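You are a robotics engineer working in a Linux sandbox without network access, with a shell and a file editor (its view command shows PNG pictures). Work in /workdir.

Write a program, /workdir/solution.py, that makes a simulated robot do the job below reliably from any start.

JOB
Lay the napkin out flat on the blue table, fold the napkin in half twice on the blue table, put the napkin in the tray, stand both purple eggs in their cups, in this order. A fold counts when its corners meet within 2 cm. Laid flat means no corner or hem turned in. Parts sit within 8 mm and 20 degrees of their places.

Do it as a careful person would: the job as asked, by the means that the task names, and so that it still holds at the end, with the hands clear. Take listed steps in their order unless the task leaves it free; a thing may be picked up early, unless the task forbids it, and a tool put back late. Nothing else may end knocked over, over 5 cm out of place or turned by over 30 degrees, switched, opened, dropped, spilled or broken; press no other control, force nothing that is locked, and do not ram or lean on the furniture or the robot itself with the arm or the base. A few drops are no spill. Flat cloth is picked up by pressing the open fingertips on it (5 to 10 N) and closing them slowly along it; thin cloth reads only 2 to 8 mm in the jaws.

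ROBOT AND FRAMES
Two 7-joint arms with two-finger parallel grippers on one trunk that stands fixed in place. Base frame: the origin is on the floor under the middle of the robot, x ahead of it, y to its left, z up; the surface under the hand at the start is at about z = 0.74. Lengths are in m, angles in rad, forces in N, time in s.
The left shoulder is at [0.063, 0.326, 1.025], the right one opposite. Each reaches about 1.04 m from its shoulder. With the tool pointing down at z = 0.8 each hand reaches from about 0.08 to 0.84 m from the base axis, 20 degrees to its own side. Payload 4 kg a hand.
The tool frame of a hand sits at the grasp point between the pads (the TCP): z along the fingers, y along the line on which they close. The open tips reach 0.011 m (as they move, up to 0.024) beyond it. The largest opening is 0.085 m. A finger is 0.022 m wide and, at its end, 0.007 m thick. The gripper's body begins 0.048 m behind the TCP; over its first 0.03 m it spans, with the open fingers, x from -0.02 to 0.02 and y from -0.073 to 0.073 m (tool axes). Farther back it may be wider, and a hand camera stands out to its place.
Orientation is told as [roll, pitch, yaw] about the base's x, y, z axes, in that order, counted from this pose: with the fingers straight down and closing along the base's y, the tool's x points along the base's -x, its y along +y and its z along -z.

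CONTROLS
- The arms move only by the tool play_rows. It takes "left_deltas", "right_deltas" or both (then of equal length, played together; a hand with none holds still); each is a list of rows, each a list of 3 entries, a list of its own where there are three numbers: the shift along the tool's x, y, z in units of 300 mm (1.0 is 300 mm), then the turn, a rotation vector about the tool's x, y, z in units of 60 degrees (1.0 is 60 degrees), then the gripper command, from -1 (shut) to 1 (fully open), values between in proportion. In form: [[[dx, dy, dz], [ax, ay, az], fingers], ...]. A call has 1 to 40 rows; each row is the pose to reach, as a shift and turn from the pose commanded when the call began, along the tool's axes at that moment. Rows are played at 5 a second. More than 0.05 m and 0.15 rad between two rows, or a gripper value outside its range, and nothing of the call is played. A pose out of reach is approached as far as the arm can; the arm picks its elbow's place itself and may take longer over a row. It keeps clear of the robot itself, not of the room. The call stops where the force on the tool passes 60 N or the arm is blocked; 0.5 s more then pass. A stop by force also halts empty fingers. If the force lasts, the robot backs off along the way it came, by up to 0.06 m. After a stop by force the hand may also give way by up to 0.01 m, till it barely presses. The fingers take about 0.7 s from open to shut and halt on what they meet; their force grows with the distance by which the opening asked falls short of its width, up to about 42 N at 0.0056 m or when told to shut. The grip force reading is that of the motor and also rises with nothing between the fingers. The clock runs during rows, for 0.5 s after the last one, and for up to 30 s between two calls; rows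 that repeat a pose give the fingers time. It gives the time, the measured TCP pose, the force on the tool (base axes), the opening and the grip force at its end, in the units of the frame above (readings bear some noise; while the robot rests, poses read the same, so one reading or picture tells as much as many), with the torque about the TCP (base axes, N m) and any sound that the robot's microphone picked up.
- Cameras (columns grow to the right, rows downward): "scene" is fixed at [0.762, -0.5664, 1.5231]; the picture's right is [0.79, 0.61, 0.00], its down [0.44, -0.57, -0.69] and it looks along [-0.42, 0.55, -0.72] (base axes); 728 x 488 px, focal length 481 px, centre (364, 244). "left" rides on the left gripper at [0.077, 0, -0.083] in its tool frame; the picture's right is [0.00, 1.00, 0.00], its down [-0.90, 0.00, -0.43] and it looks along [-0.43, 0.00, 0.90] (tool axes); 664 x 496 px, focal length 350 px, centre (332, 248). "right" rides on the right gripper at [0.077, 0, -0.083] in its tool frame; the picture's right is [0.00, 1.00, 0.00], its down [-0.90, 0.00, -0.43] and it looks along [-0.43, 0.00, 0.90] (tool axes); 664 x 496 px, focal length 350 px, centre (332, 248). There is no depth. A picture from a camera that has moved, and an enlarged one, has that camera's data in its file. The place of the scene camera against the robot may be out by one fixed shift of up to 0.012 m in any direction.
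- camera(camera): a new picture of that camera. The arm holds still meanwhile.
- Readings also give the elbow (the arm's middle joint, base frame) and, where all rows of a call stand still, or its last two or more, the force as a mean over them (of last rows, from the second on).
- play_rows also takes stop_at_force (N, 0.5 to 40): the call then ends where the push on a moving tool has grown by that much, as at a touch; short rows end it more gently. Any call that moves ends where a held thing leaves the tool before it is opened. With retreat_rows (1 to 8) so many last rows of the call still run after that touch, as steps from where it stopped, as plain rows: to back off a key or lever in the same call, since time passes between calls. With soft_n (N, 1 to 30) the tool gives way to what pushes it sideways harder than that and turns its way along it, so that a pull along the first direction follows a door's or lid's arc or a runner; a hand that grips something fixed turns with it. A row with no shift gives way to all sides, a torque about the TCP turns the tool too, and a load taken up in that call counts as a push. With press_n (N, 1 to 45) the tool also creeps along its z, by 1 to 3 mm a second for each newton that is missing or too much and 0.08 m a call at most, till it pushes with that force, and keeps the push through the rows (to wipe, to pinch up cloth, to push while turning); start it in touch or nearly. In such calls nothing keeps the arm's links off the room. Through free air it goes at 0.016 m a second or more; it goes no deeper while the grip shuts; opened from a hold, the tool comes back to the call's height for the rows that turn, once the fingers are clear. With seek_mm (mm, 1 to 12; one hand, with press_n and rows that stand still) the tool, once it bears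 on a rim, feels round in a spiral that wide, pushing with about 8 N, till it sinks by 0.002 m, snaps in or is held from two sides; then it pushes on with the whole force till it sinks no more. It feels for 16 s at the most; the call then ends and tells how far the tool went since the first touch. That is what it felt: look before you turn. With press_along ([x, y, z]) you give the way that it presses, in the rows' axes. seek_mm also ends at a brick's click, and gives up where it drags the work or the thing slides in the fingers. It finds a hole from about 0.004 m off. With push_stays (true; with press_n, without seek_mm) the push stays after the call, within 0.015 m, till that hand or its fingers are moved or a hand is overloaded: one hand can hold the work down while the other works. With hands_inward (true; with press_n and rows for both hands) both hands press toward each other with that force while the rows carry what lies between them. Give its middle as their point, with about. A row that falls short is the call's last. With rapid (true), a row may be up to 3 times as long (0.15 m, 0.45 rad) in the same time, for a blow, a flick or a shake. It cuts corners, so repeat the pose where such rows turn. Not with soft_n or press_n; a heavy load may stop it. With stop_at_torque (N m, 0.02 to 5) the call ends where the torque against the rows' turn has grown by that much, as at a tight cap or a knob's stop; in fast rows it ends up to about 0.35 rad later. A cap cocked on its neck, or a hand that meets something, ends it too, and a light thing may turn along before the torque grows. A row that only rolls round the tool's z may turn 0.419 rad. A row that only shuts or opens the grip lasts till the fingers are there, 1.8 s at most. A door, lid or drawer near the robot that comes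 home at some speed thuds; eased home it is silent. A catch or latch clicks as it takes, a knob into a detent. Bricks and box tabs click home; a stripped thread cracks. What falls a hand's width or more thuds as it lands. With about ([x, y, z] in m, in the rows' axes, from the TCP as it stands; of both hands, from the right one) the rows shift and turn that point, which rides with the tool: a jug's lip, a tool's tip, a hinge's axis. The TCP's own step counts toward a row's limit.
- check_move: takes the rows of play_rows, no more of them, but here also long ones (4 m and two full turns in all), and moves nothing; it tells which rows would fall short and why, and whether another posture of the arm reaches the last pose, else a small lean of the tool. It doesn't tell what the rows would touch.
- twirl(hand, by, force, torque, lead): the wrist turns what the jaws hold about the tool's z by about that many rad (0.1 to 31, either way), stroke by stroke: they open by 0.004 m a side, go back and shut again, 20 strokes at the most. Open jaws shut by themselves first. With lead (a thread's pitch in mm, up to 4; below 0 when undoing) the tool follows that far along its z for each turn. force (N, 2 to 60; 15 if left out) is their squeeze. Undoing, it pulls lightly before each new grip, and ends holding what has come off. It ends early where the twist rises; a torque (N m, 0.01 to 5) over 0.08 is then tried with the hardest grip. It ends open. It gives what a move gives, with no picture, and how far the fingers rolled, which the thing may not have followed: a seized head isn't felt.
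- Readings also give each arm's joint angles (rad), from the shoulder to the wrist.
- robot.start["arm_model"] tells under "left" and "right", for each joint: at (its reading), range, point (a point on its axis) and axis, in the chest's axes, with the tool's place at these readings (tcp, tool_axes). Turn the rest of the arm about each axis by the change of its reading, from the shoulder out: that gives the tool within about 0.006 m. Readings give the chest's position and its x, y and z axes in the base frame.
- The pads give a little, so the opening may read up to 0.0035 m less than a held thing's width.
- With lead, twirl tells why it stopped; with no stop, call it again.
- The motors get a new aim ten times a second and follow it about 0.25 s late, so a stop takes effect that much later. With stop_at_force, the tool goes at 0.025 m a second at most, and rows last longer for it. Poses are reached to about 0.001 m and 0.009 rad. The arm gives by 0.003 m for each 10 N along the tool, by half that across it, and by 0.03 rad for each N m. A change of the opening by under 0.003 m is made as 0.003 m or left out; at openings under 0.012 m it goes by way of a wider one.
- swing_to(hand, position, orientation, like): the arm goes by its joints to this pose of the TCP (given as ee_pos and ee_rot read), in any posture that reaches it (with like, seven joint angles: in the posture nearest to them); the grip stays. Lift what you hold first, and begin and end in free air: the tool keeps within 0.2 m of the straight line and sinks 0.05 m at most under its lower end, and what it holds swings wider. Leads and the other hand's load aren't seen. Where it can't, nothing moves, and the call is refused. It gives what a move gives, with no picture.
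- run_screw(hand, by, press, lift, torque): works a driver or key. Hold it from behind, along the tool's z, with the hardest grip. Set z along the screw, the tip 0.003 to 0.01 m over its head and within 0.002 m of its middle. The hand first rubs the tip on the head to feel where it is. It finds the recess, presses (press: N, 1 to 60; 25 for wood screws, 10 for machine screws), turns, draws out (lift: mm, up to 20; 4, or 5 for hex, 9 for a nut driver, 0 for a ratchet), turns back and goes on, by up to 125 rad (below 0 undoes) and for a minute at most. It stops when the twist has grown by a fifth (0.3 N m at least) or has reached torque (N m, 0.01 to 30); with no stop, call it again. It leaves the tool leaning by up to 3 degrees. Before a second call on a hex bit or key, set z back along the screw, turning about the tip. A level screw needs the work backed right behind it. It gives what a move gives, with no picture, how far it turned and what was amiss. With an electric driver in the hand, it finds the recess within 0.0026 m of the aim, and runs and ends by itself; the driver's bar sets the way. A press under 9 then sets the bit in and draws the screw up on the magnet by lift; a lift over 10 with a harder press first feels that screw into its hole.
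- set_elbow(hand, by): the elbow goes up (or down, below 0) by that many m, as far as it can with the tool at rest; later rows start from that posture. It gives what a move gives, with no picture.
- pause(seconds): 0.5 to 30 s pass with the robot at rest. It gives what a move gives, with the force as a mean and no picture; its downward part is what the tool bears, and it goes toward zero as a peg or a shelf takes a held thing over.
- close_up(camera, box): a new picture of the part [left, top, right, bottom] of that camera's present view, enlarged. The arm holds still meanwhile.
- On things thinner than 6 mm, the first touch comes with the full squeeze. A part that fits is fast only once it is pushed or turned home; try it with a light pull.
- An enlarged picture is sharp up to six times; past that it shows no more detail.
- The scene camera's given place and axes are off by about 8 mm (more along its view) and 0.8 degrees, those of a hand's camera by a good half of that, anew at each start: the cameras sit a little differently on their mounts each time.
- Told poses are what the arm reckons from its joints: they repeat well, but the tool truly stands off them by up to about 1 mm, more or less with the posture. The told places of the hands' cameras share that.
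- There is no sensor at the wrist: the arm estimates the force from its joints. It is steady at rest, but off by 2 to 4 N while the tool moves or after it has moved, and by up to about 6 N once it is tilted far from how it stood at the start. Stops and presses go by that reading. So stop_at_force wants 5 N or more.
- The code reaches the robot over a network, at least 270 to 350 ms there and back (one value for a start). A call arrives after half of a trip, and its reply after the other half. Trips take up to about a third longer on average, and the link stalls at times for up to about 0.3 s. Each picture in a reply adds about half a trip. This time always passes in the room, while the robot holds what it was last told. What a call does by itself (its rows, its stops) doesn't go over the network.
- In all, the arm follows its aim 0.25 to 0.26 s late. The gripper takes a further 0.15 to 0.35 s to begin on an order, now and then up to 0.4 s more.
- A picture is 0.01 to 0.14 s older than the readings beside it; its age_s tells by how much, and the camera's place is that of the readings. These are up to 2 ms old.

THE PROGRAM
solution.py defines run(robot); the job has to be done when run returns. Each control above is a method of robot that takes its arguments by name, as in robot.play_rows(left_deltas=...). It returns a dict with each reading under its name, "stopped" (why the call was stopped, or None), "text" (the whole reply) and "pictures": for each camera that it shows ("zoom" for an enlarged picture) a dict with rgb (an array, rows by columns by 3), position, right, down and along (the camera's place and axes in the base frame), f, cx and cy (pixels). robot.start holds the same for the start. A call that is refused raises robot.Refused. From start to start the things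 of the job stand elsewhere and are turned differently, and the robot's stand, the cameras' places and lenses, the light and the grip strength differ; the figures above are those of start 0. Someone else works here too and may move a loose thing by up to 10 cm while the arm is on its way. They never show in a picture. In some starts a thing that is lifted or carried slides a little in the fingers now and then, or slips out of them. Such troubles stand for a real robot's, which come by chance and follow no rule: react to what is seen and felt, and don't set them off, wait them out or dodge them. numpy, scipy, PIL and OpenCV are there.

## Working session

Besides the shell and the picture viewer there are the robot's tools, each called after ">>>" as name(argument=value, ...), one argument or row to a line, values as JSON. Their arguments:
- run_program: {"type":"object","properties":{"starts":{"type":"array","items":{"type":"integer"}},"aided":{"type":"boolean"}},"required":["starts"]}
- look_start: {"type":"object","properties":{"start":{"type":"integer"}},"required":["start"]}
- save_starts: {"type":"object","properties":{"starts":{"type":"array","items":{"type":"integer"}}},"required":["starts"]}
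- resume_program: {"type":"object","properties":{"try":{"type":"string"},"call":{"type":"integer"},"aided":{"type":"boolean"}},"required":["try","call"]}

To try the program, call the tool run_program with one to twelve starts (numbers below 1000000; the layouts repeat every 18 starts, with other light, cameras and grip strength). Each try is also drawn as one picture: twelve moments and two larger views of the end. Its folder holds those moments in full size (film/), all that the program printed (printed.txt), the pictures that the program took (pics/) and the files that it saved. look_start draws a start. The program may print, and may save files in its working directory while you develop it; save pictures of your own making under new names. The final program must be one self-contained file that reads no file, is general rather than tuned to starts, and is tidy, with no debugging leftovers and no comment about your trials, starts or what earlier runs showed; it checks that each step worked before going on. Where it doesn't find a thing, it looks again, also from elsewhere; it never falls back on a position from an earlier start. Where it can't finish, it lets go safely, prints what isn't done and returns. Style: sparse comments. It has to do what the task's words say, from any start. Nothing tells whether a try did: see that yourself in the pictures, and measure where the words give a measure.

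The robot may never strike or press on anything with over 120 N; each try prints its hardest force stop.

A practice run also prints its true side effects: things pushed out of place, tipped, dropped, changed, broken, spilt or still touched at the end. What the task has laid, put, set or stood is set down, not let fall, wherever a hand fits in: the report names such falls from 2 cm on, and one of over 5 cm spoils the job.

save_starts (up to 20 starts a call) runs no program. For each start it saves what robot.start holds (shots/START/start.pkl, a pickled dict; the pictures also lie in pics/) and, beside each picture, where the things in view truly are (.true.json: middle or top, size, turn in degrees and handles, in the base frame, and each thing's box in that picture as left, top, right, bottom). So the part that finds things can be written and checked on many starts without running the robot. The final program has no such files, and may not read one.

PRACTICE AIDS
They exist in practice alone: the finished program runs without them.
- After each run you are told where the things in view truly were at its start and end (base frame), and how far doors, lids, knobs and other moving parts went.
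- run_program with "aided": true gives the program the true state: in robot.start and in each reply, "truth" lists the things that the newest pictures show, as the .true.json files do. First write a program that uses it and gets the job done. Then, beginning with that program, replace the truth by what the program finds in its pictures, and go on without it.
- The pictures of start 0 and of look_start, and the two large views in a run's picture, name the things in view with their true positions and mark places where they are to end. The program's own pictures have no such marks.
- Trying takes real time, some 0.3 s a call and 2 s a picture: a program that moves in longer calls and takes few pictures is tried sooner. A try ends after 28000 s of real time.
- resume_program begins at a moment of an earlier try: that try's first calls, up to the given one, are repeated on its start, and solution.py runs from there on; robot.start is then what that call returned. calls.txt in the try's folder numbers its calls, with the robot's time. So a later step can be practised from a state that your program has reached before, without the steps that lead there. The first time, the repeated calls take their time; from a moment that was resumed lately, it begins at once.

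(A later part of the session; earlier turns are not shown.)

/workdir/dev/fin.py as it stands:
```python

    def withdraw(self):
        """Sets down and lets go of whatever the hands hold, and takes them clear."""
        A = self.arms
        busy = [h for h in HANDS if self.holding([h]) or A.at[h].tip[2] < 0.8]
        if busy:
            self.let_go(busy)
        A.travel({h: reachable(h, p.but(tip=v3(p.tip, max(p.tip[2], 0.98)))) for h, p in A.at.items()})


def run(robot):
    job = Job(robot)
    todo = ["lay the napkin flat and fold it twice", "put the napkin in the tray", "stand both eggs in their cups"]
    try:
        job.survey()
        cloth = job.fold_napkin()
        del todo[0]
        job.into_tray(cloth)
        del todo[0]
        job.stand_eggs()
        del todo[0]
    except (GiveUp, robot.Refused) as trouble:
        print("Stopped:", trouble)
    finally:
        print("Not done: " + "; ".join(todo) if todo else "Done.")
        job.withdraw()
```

View /workdir/w/m.png

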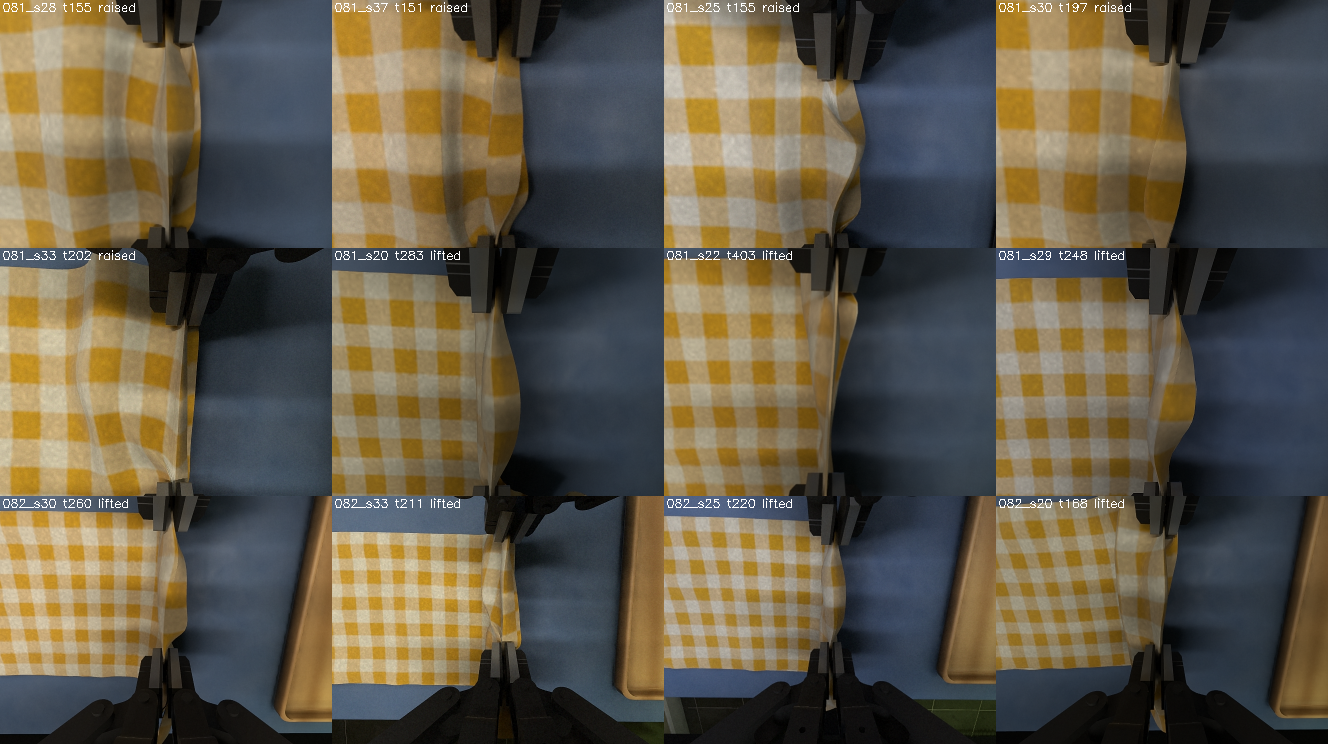

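```bash
cd /workdir/dev; ls -la; wc -l core.py vis.py egg.py job.py job2.py fin.py; cat job2.py
```

```text
total 1304
drwxr-xr-x 2 agent agent  4096 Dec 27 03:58 .
drwxr-xr-x 8 agent agent  4096 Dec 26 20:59 ..
-rw-r--r-- 1 agent agent  4058 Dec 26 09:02 base.py
-rwxr-xr-x 1 agent agent   272 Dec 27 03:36 build.sh
-rw-r--r-- 1 agent agent  5804 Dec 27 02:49 cal30.py
-rw-r--r-- 1 agent agent  2061 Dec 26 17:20 chain.py
-rw-r--r-- 1 agent agent  1934 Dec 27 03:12 clear.py
-rw-r--r-- 1 agent agent  1931 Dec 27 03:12 clear2.py
-rw-r--r-- 1 agent agent 10283 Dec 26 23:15 core.py
-rw-r--r-- 1 agent agent 10256 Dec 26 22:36 core_v68.py
-rw-r--r-- 1 agent agent   618 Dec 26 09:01 crop.py
-rw-r--r-- 1 agent agent   782 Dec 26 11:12 cy.py
-rw-r--r-- 1 agent agent  5908 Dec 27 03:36 dbg.py
-rw-r--r-- 1 agent agent  1997 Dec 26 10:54 dv.py
-rw-r--r-- 1 agent agent  1205 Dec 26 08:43 e1.py
-rw-r--r-- 1 agent agent  3426 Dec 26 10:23 e10.py
-rw-r--r-- 1 agent agent  3888 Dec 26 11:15 e11.py
-rw-r--r-- 1 agent agent   808 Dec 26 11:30 e12.py
-rw-r--r-- 1 agent agent  2270 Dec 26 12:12 e13.py
-rw-r--r-- 1 agent agent  1873 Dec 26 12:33 e14.py
-rw-r--r-- 1 agent agent  2489 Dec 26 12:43 e15.py
-rw-r--r-- 1 agent agent  2900 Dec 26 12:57 e16.py
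-rw-r--r-- 1 agent agent  3803 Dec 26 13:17 e17.py
-rw-r--r-- 1 agent agent  1027 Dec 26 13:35 e18.py
-rw-r--r-- 1 agent agent  1996 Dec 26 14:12 e19.py
-rw-r--r-- 1 agent agent  2116 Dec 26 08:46 e2.py
-rw-r--r-- 1 agent agent  1065 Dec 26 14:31 e20.py
-rw-r--r-- 1 agent agent   234 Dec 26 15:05 e21.py
-rw-r--r-- 1 agent agent    96 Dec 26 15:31 e22.py
-rw-r--r-- 1 agent agent  2439 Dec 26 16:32 e23.py
-rw-r--r-- 1 agent agent  1744 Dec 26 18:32 e24.py
-rw-r--r-- 1 agent agent  2119 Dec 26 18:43 e25.py
-rw-r--r-- 1 agent agent  1743 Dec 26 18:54 e26.py
-rw-r--r-- 1 agent agent  1242 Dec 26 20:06 e27.py
-rw-r--r-- 1 agent agent  1324 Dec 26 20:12 e28.py
-rw-r--r-- 1 agent agent   256 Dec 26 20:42 e29.py
-rw-r--r-- 1 agent agent  4354 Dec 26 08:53 e3.py
-rw-r--r-- 1 agent agent   206 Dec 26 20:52 e30.py
-rw-r--r-- 1 agent agent  2465 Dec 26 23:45 e31.py
-rw-r--r-- 1 agent agent  2119 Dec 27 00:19 e32.py
-rw-r--r-- 1 agent agent   168 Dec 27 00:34 e33.py
-rw-r--r-- 1 agent agent  2661 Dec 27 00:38 e34.py
-rw-r--r-- 1 agent agent  1329 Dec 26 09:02 e4.py
-rw-r--r-- 1 agent agent  5875 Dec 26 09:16 e5.py
-rw-r--r-- 1 agent agent  1996 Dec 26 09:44 e6.py
-rw-r--r-- 1 agent agent  7352 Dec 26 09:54 e7.py
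-rw-r--r-- 1 agent agent  2247 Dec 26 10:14 e8.py
-rw-r--r-- 1 agent agent  1835 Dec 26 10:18 e9.py
-rw-r--r-- 1 agent agent  3599 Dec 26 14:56 egg.py
-rw-r--r-- 1 agent agent  3589 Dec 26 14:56 egg_old.py
-rwxr-xr-x 1 agent agent   253 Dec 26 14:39 el.sh
-rw-r--r-- 1 agent agent   881 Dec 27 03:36 fin.py
-rwxr-xr-x 1 agent agent   475 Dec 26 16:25 fl.sh
-rwxr-xr-x 1 agent agent   638 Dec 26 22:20 fo.sh
-rwxr-xr-x 1 agent agent   496 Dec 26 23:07 fp.sh
-rwxr-xr-x 1 agent agent   642 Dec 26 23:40 fq.sh
-rw-r--r-- 1 agent agent    97 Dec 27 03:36 head.py
-rw-r--r-- 1 agent agent  3191 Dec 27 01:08 ids.py
-rw-r--r-- 1 agent agent 31813 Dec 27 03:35 job.py
-rw-r--r-- 1 agent agent 11919 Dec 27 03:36 job2.py
-rw-r--r-- 1 agent agent  8643 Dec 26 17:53 job2_052.py
-rw-r--r-- 1 agent agent  6522 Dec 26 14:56 job2_old.py
-rw-r--r-- 1 agent agent  9376 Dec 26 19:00 job2_v53.py
-rw-r--r-- 1 agent agent  9147 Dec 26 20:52 job2_v57.py
-rw-r--r-- 1 agent agent 10138 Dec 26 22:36 job2_v68.py
-rw-r--r-- 1 agent agent 10261 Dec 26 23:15 job2_v70.py
-rw-r--r-- 1 agent agent 10262 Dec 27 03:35 job2_v82.py
-rw-r--r-- 1 agent agent 14856 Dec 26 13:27 job_021.py
-rw-r--r-- 1 agent agent 20152 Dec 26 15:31 job_045.py
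-rw-r--r-- 1 agent agent 21405 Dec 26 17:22 job_047.py
-rw-r--r-- 1 agent agent 21487 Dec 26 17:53 job_052.py
-rw-r--r-- 1 agent agent 12619 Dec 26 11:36 job_old.py
-rw-r--r-- 1 agent agent 23625 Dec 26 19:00 job_v53.py
-rw-r--r-- 1 agent agent 24648 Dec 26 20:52 job_v57.py
-rw-r--r-- 1 agent agent 27881 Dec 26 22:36 job_v68.py
-rw-r--r-- 1 agent agent 28647 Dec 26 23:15 job_v70.py
-rw-r--r-- 1 agent agent 29049 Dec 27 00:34 job_v72.py
-rw-r--r-- 1 agent agent 31736 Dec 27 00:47 job_v75.py
-rw-r--r-- 1 agent agent 29810 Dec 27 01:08 job_v76.py
-rw-r--r-- 1 agent agent 27500 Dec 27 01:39 job_v77.py
-rw-r--r-- 1 agent agent 28683 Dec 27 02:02 job_v78.py
-rw-r--r-- 1 agent agent 29028 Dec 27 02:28 job_v79.py
-rw-r--r-- 1 agent agent 29496 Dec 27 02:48 job_v80.py
-rw-r--r-- 1 agent agent 31250 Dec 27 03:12 job_v81.py
-rw-r--r-- 1 agent agent 30505 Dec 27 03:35 job_v82.py
-rwxr-xr-x 1 agent agent   273 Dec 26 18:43 last.sh
-rwxr-xr-x 1 agent agent   221 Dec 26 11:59 lg.sh
-rw-r--r-- 1 agent agent   444 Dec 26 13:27 log.txt
-rw-r--r-- 1 agent agent   254 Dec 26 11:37 m1.py
-rw-r--r-- 1 agent agent   271 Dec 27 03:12 m10.py
-rw-r--r-- 1 agent agent   322 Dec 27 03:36 m11.py
-rw-r--r-- 1 agent agent   797 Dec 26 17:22 m2.py
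-rw-r--r-- 1 agent agent    90 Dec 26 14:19 m3.py
-rw-r--r-- 1 agent agent   471 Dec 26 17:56 m4.py
-rw-r--r-- 1 agent agent   400 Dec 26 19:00 m5.py
-rw-r--r-- 1 agent agent   395 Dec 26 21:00 m6.py
-rw-r--r-- 1 agent agent   405 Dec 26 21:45 m7.py
-rw-r--r-- 1 agent agent   255 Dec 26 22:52 m8.py
-rw-r--r-- 1 agent agent   183 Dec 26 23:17 m9.py
-rw-r--r-- 1 agent agent  1804 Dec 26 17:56 mk.py
-rw-r--r-- 1 agent agent   990 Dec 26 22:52 mkcal.py
-rw-r--r-- 1 agent agent   791 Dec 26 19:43 mkres.py
-rw-r--r-- 1 agent agent  1912 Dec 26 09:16 mock.py
-rw-r--r-- 1 agent agent   673 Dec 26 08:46 mont.py
-rw-r--r-- 1 agent agent   669 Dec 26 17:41 pl.py
-rw-r--r-- 1 agent agent   880 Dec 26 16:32 pts.py
-rwxr-xr-x 1 agent agent   123 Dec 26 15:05 rb.sh
-rwxr-xr-x 1 agent agent   398 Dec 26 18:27 sm.sh
-rw-r--r-- 1 agent agent   217 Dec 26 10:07 stack.py
-rw-r--r-- 1 agent agent   655 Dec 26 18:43 stag.txt
-rw-r--r-- 1 agent agent   294 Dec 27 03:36 strip.py
-rw-r--r-- 1 agent agent   367 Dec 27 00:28 strip_pics.py
-rw-r--r-- 1 agent agent  1115 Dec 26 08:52 t1.py
-rw-r--r-- 1 agent agent  1323 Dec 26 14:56 t10.py
-rw-r--r-- 1 agent agent  1044 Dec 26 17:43 t11.py
-rw-r--r-- 1 agent agent  1106 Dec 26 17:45 t12.py
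-rw-r--r-- 1 agent agent   940 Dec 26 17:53 t13.py
-rw-r--r-- 1 agent agent  1405 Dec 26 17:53 t14.py
-rw-r--r-- 1 agent agent   561 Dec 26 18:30 t15.py
-rw-r--r-- 1 agent agent   397 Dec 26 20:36 t16.py
-rw-r--r-- 1 agent agent   668 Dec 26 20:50 t17.py
-rw-r--r-- 1 agent agent   926 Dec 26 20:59 t18.py
-rw-r--r-- 1 agent agent   327 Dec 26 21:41 t19.py
-rw-r--r-- 1 agent agent   889 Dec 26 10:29 t2.py
-rw-r--r-- 1 agent agent   982 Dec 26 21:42 t20.py
-rw-r--r-- 1 agent agent   884 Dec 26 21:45 t21.py
-rw-r--r-- 1 agent agent   509 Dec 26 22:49 t22.py
-rw-r--r-- 1 agent agent   773 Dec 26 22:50 t23.py
-rw-r--r-- 1 agent agent   429 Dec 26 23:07 t24.py
-rw-r--r-- 1 agent agent  2107 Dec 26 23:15 t25.py
-rw-r--r-- 1 agent agent   573 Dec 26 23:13 t26.py
-rw-r--r-- 1 agent agent   343 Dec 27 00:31 t27.py
-rw-r--r-- 1 agent agent   409 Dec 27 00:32 t28.py
-rw-r--r-- 1 agent agent   938 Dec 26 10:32 t3.py
-rw-r--r-- 1 agent agent   478 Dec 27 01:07 t30.py
-rw-r--r-- 1 agent agent   564 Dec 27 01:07 t31.py
-rw-r--r-- 1 agent agent   668 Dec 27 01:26 t32.py
-rw-r--r-- 1 agent agent  1537 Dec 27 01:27 t33.py
-rw-r--r-- 1 agent agent   540 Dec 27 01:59 t34.py
-rw-r--r-- 1 agent agent   488 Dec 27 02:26 t35.py
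-rw-r--r-- 1 agent agent   433 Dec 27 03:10 t36.py
-rw-r--r-- 1 agent agent   315 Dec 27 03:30 t37.py
-rw-r--r-- 1 agent agent  1362 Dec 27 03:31 t38.py
-rw-r--r-- 1 agent agent  1436 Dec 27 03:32 t39.py
-rw-r--r-- 1 agent agent   737 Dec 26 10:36 t4.py
-rw-r--r-- 1 agent agent  1208 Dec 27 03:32 t40.py
-rw-r--r-- 1 agent agent  1728 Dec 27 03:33 t41.py
-rw-r--r-- 1 agent agent   320 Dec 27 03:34 t42.py
-rw-r--r-- 1 agent agent   394 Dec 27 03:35 t43.py
-rw-r--r-- 1 agent agent   456 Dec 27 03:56 t44.py
-rw-r--r-- 1 agent agent   591 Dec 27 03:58 t45.py
-rw-r--r-- 1 agent agent   929 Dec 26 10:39 t5.py
-rw-r--r-- 1 agent agent   726 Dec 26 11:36 t6.py
-rw-r--r-- 1 agent agent  1182 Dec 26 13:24 t7.py
-rw-r--r-- 1 agent agent   911 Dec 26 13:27 t8.py
-rw-r--r-- 1 agent agent  1042 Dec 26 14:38 t9.py
-rw-r--r-- 1 agent agent   135 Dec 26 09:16 tail.py
-rw-r--r-- 1 agent agent 14380 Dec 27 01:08 times.py
-rw-r--r-- 1 agent agent  1352 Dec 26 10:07 tops.py
-rw-r--r-- 1 agent agent   769 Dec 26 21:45 undef.py
-rw-r--r-- 1 agent agent   640 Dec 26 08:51 util.py
-rw-r--r-- 1 agent agent 19161 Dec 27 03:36 vis.py
-rw-r--r-- 1 agent agent  4034 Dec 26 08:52 vis0.py
-rw-r--r-- 1 agent agent 13503 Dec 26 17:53 vis_052.py
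-rw-r--r-- 1 agent agent 17130 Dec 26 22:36 vis_v68.py
-rw-r--r-- 1 agent agent 17180 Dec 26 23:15 vis_v70.py
-rw-r--r-- 1 agent agent 17625 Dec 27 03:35 vis_v82.py
-rw-r--r-- 1 agent agent   856 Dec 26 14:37 x.py
  266 core.py
  345 vis.py
   64 egg.py
  572 job.py
  220 job2.py
   26 fin.py
 1493 total

    # The tray

    def look_at_tray(self):
        """The napkin as it shows in the tray, if it does; finds the tray anew."""
        A = self.arms
        TAG[0] = "tray"  #D
        for aside in ((0, 0), (0.1, 0), (0, 0.1), (0, -0.1)):
            A.travel({"right": aimed("right", v3(self.tray + aside, RIM), 0.62, lean=(-0.25, 0)), "left": self.rest("left")})
            pic = A.shot("right")
            tray = find_tray(pic)
            if tray:
                self.tray, self.tray_way = tray
                cloth = find_cloth_in_tray(pic, *tray)
                placed(A, cloth, self.tray)  #D
                return cloth
        raise GiveUp("the tray was not found")

    def astray(self, cloth, near):
        """The step and the turn that set the napkin, its middle about there, square on the tray's middle; None if it does not show."""
        seen = cloth.middle_by(self.landmark, near + LAG, self.tray_way)
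        return seen and (self.tray - seen[0] + LAG, -seen[1])

    def steer(self, pull, lead):
        """Moves the held tip until the napkin's middle, about that far behind it, lies on the tray's."""
        A = self.arms
        A.travel({"left": aimed("left", v3(self.tray, RIM), 0.55, lean=(-0.15, 0.45))}, height=1.0)
        aside = 0
        for _ in range(4):
            TAG[0] = "steer"  #D
            pic, now = A.shot("left"), A.at["right"]
            cloth = find_cloth_in_tray(pic, self.tray, self.tray_way, now.tip[:2])
            seen = cloth and self.astray(cloth, now.tip[:2] + lead * unit(cloth.middle - now.tip[:2]))
            if not seen:
                break
            off = seen[0]
            held_off(A, off)  #D
            if not 0.002 < np.linalg.norm(off) < 0.04:
                break
            # The napkin swings as it follows, so its middle makes only a part of a sideways step.
            step = np.clip(aside + 2 * off @ perp(pull), -0.022, 0.022) - aside
            aside += step
            if not A.go(({"right": now.moved(v3(off @ pull * pull + step * perp(pull))).but(yaw=now.yaw + step / 0.16)}, 0.006, 3)):
                break

    def nudge(self, step, turn):
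        """Slides and turns the napkin in the tray, under the open fingertips."""
        A = self.arms
        p = reachable("right", pose(v3(self.tray - step, TRAY_FLOOR + 0.005), fit_yaw("right", self.tray, PI), 0.06))
        A.travel({"right": p.back(0.04)}, ({"right": p}, 0.02))
        now = A.at["right"]
        A.play([{"right": now.moved(v3(step) * t).but(yaw=now.yaw + turn * t)} for t in (0, 0, 0, 0, 0.2, 0.4, 0.6, 0.8, 1, 1, 1)], press_n=5)
        A.go(({"right": A.at["right"].back(0.06)}, 0.025))

    def draw_in(self, cloth):
        """Pinches the napkin's folded tip and draws it over the rim, toward the tray's far right corner."""
        A = self.arms
        f = cloth.facing(FAR)
        inward, pull = unit(f[2] - f[0]), unit(self.tray_way - perp(self.tray_way))
        point = f[0] + 0.012 * inward
        grips = [grip_at("right", point, heading(angle(inward) + skew), (-0.026, 0.026), heading(angle(-pull) + skew)) for skew in PI / 2 - np.arange(5) * 0.18]
        grip = min(grips, key=lambda g: max(awkward(g.pose) + 100 * abs(g.pose.rot[2, 1]), 0.4))
        lead = dist(grip.pose.tip[:2], f.mean(0))
        end = (lead - 0.011) * heading(-PI / 4 - 0.08)

        def at(xy, z, turn):
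            place = self.tray + xy[0] * self.tray_way + xy[1] * perp(self.tray_way)
            return {"right": reachable("right", pose(v3(place, z), grip.pose.yaw + grip.turn + turn, 0))}

        if self.pinch({"right": grip}, [(0, 0, 0), (0.007, 0.007, 0)], press=4):
            if self.carry(({"right": A.at["right"].moved(0.02 * UP)}, 0.012), (at((-0.03, 0.2), 0.765, -0.8), 0.012, 6),
                          (at((-0.04, 0.16), 0.79, -0.8), 0.015), (at((-0.045, 0.05), 0.79, -0.8), 0.015), (at((-0.04, -0.028), 0.775, -0.4), 0.015),
                          (at(end + (-0.028, 0.008), 0.76, 0.1), 0.015), (at(end, 0.751, 0), 0.01)):
                self.steer(pull, lead)
        self.let_go(["right"], 0.04)

    def settled(self):
        """The napkin if it shows in the tray, and whether it lies well there, after a nudge or two if need be."""
        for nudges in (2, 1, 0):
            cloth = self.look_at_tray()
            seen = cloth and self.astray(cloth, cloth.middle)
            if not seen or cloth.faults(self.tray_way, self.kind, 0.011):
                return cloth, False
            step, turn = seen
            held_off(self.arms, step)  #D
            if VAR.pop("nudge", 0):  #D
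                self.nudge(step, np.clip(turn, -0.15, 0.15))  #D
                continue  #D
            share = max(np.linalg.norm(step) / 0.008, abs(turn) / 0.35)
            if share < 0.8 or not nudges:
                return cloth, share < 1.1
            self.nudge(step, np.clip(turn, -0.15, 0.15))

    def into_tray(self, cloth):
        """Brings the folded napkin into the tray; folds it anew if it comes undone on the way."""
        for _ in range(4):
            self.landmark = cloth.landmark()
            self.look_at_tray()
            self.draw_in(cloth)
            inside, well = self.settled()
            if well:
                return
            if VAR.get("accept") and inside:  #D
                return log("REJECT")  #D
            cloth = inside or self.folded()
            if inside or not self.neat(cloth, 2):
                if self.arms.reply["time"] > PATIENCE:
                    break
                self.shake_out(cloth)
                cloth = self.fold_napkin()
        raise GiveUp("the napkin would not go neatly into the tray")

    # Eggs

    def egg_scene(self):
        """Rough places of both eggs, and points on the stand and on the tray's rim."""
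        A = self.arms
        A.straighten("right")
        eggs = []
        for aside in ((0.08, -0.13), (0.2, -0.13), (-0.05, -0.13), (0.08, 0.2)):
            aim = self.tray + aside
            A.travel({"right": aimed("right", v3(aim, TABLE), 0.68, lean=(-0.3, 0)), "left": self.rest("left")}, height=0.88)
            pic = A.shot("right")
            if aside == (0.08, -0.13):
                self.tray, self.tray_way = find_tray(pic) or (self.tray, self.tray_way)
                plan = Plan(pic, aim - 0.35, aim + 0.35, TABLE + 0.008, 0.003)
            eggs += [p for p, _ in find_eggs(pic) if all(dist(p, q) > 0.03 for q in eggs)]
            if len(eggs) >= 2:
                break
        r, g, b = plan.rgb.transpose(2, 0, 1)
        stand = plan.opened(g > 1.35 * np.maximum(r, b), 0.012)
        rim = self.over_tray(plan.grid, 0.002) & ~self.over_tray(plan.grid, -0.008)
        return eggs, [np.insert(plan.grid[stand], 2, TABLE + 0.015, 1), np.insert(plan.grid[rim], 2, RIM, 1)]

    def egg_view(self, near):
        pic = self.arms.shot("right")
        return [(pic["position"], outline) for p, outline in find_eggs(pic, near[2]) if dist(p, near) < 0.025][:1]

    def egg_views(self, near):
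        """The egg's outlines from two sides and from above."""
        across = perp(unit((near - SHOULDER["right"])[:2]))
        views = []
        for lean in (0.5, -0.5, 0):
            self.arms.travel({"right": aimed("right", near, 0.26, lean=lean * across - (0.1, 0))}, height=0.86)
            views += self.egg_view(near)
        return views

    def look_at_cups(self):
        A = self.arms
        for far, within in ((0.3, 0.04), (0.55, 0.15), (0.3, 0.04)):
            near = self.cups.mean(0)
            A.travel({"right": aimed("right", v3(near, CUP_TOP), far, lean=(-0.18, 0))}, height=0.88)
            pic = A.shot("right")
            eggs = [next((cup for cup in self.cups if dist(cup, p[:2]) < 0.009), p) for p, _ in find_eggs(pic)]
            cups = find_cups(pic, near, within, eggs)
            log("cups", cups)  #D
            if cups is not None:
                self.cups = cups
                if dist(cups.mean(0), near) < 0.02 and within < 0.1:
                    return
        raise GiveUp("the cups were not found")

    def move_egg(self, egg, views, cup, tops, others):
        """Takes the egg to the cup in the best way that the arm can do; tells whether there was one."""
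        A = self.arms
        rims = [np.insert(c + 0.0235 * WAYS, 2, CUP_TOP, 1) for c in self.cups]
        domes = [np.insert(p[:2] + r * WAYS, 2, SEAT + z, 1) for p in others for r, z in ((0.021, 0.008), (0.016, 0.02), (0.011, 0.026), (0.005, 0.028))]
        relief = Relief(np.vstack(tops + rims + domes))
        options = [(worth - sum(dist(grip.wrist, p.wrist) < 0.02 and abs(grip.yaw - p.yaw) < 0.3 for p in self.tried) - 2 * (z > 0.85), grip, end, z)
                   for worth, grip, end in ways_to_cup(egg, cup, relief) for z in (0.804, 0.855)]
        options.sort(key=lambda option: -option[0])
        for worth, grip, end, z in options[:40] + options[40::25]:
            across = [{"right": p.but(tip=v3(p.tip, z), width=EGG_SHUT)} for p in (grip, end)]
            path = [row["right"] for row in between(*across, 0.015)]
            if (all(ease(p, relief) > 0 for p in [grip.back(0.04), grip.back(0.08), *path, end.back(0.04), end.back(0.08)])
                    and (z > 0.85 or all(dist(p.tip[:2], q[:2]) > 0.052 for p in path for q in others))):
                approach = A.way_to({"right": grip.back(0.08)}, 0.88)
                log("  try", round(worth, 2), grip.tip, grip.yaw, grip.lean, end.tip, end.yaw, end.lean, z)  #D
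                if A.can(*approach, {"right": grip}, *across, {"right": end}):
                    break
        else:
            return False
        self.tried.append(grip)
        A.go(*approach)
        last = self.egg_view(egg.middle)
        seen = last and fit_egg(views + last, egg.middle)
        if not seen or dist(seen.middle, egg.middle) > 0.003 or seen.axis @ egg.axis < 0.95:
            return True
        if A.go(({"right": grip}, 0.02), stop_at_force=12):
            A.play([{"right": grip.but(width=w)} for w in (0.052, 0.045, EGG_SHUT, EGG_SHUT)])
            log("  grip", A.reply["time"], A.width("right"), A.reply["right_grasp_force"], A.reply["right_joint angles"])  #D
            if A.width("right") > EGG_SHUT + 0.002 and A.go((across[0], 0.012), (across[1], 0.02), (across[1], 1, 2)):
                A.go(({"right": end}, 0.01), stop_at_force=12)
                log("  set", A.reply["time"], A.width("right"), A.force("right"), A.reply["right_joint angles"])  #D
            elif A.width("right") > EGG_SHUT + 0.002:
                A.go((across[0], 0.02), ({"right": grip.but(width=EGG_SHUT)}, 0.012))
            A.play([{"right": A.at["right"].but(width=w)} for w in [0.046] * 8 + [0.052] * 4 + [EGG_OPEN] * 3])
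        A.go(({"right": A.at["right"].back(0.08)}, 0.02))
        return True

    def stand_eggs(self):
        self.tried = []
        for _ in range(12):
            places, tops = self.egg_scene()
            self.look_at_cups()
            cup_of = [next((k for k in (0, 1) if dist(p[:2], self.cups[k]) < 0.02), None) for p in places]
            log("EGGS", self.arms.reply["time"], np.array(places), cup_of, egg_truth(self.arms))  #D
            standing = 0
            for i in sorted(range(len(places)), key=lambda i: (cup_of[i] is None, dist(places[i][:2], self.tray))):
                views = self.egg_views(places[i])
                egg = fit_egg(views, places[i])
                if egg and cup_of[i] is not None and egg.axis[2] > 0.975 and egg.middle[2] < SEAT + 0.004:
                    standing += 1
                elif egg:
                    cup = self.cups[cup_of[i] if cup_of[i] is not None else int(0 in cup_of)]
                    if self.move_egg(egg, views, cup, tops, [p for p in places if p is not places[i]]):
                        break
            if standing == 2:
                return
        raise GiveUp("the eggs would not both stand in their cups")
```

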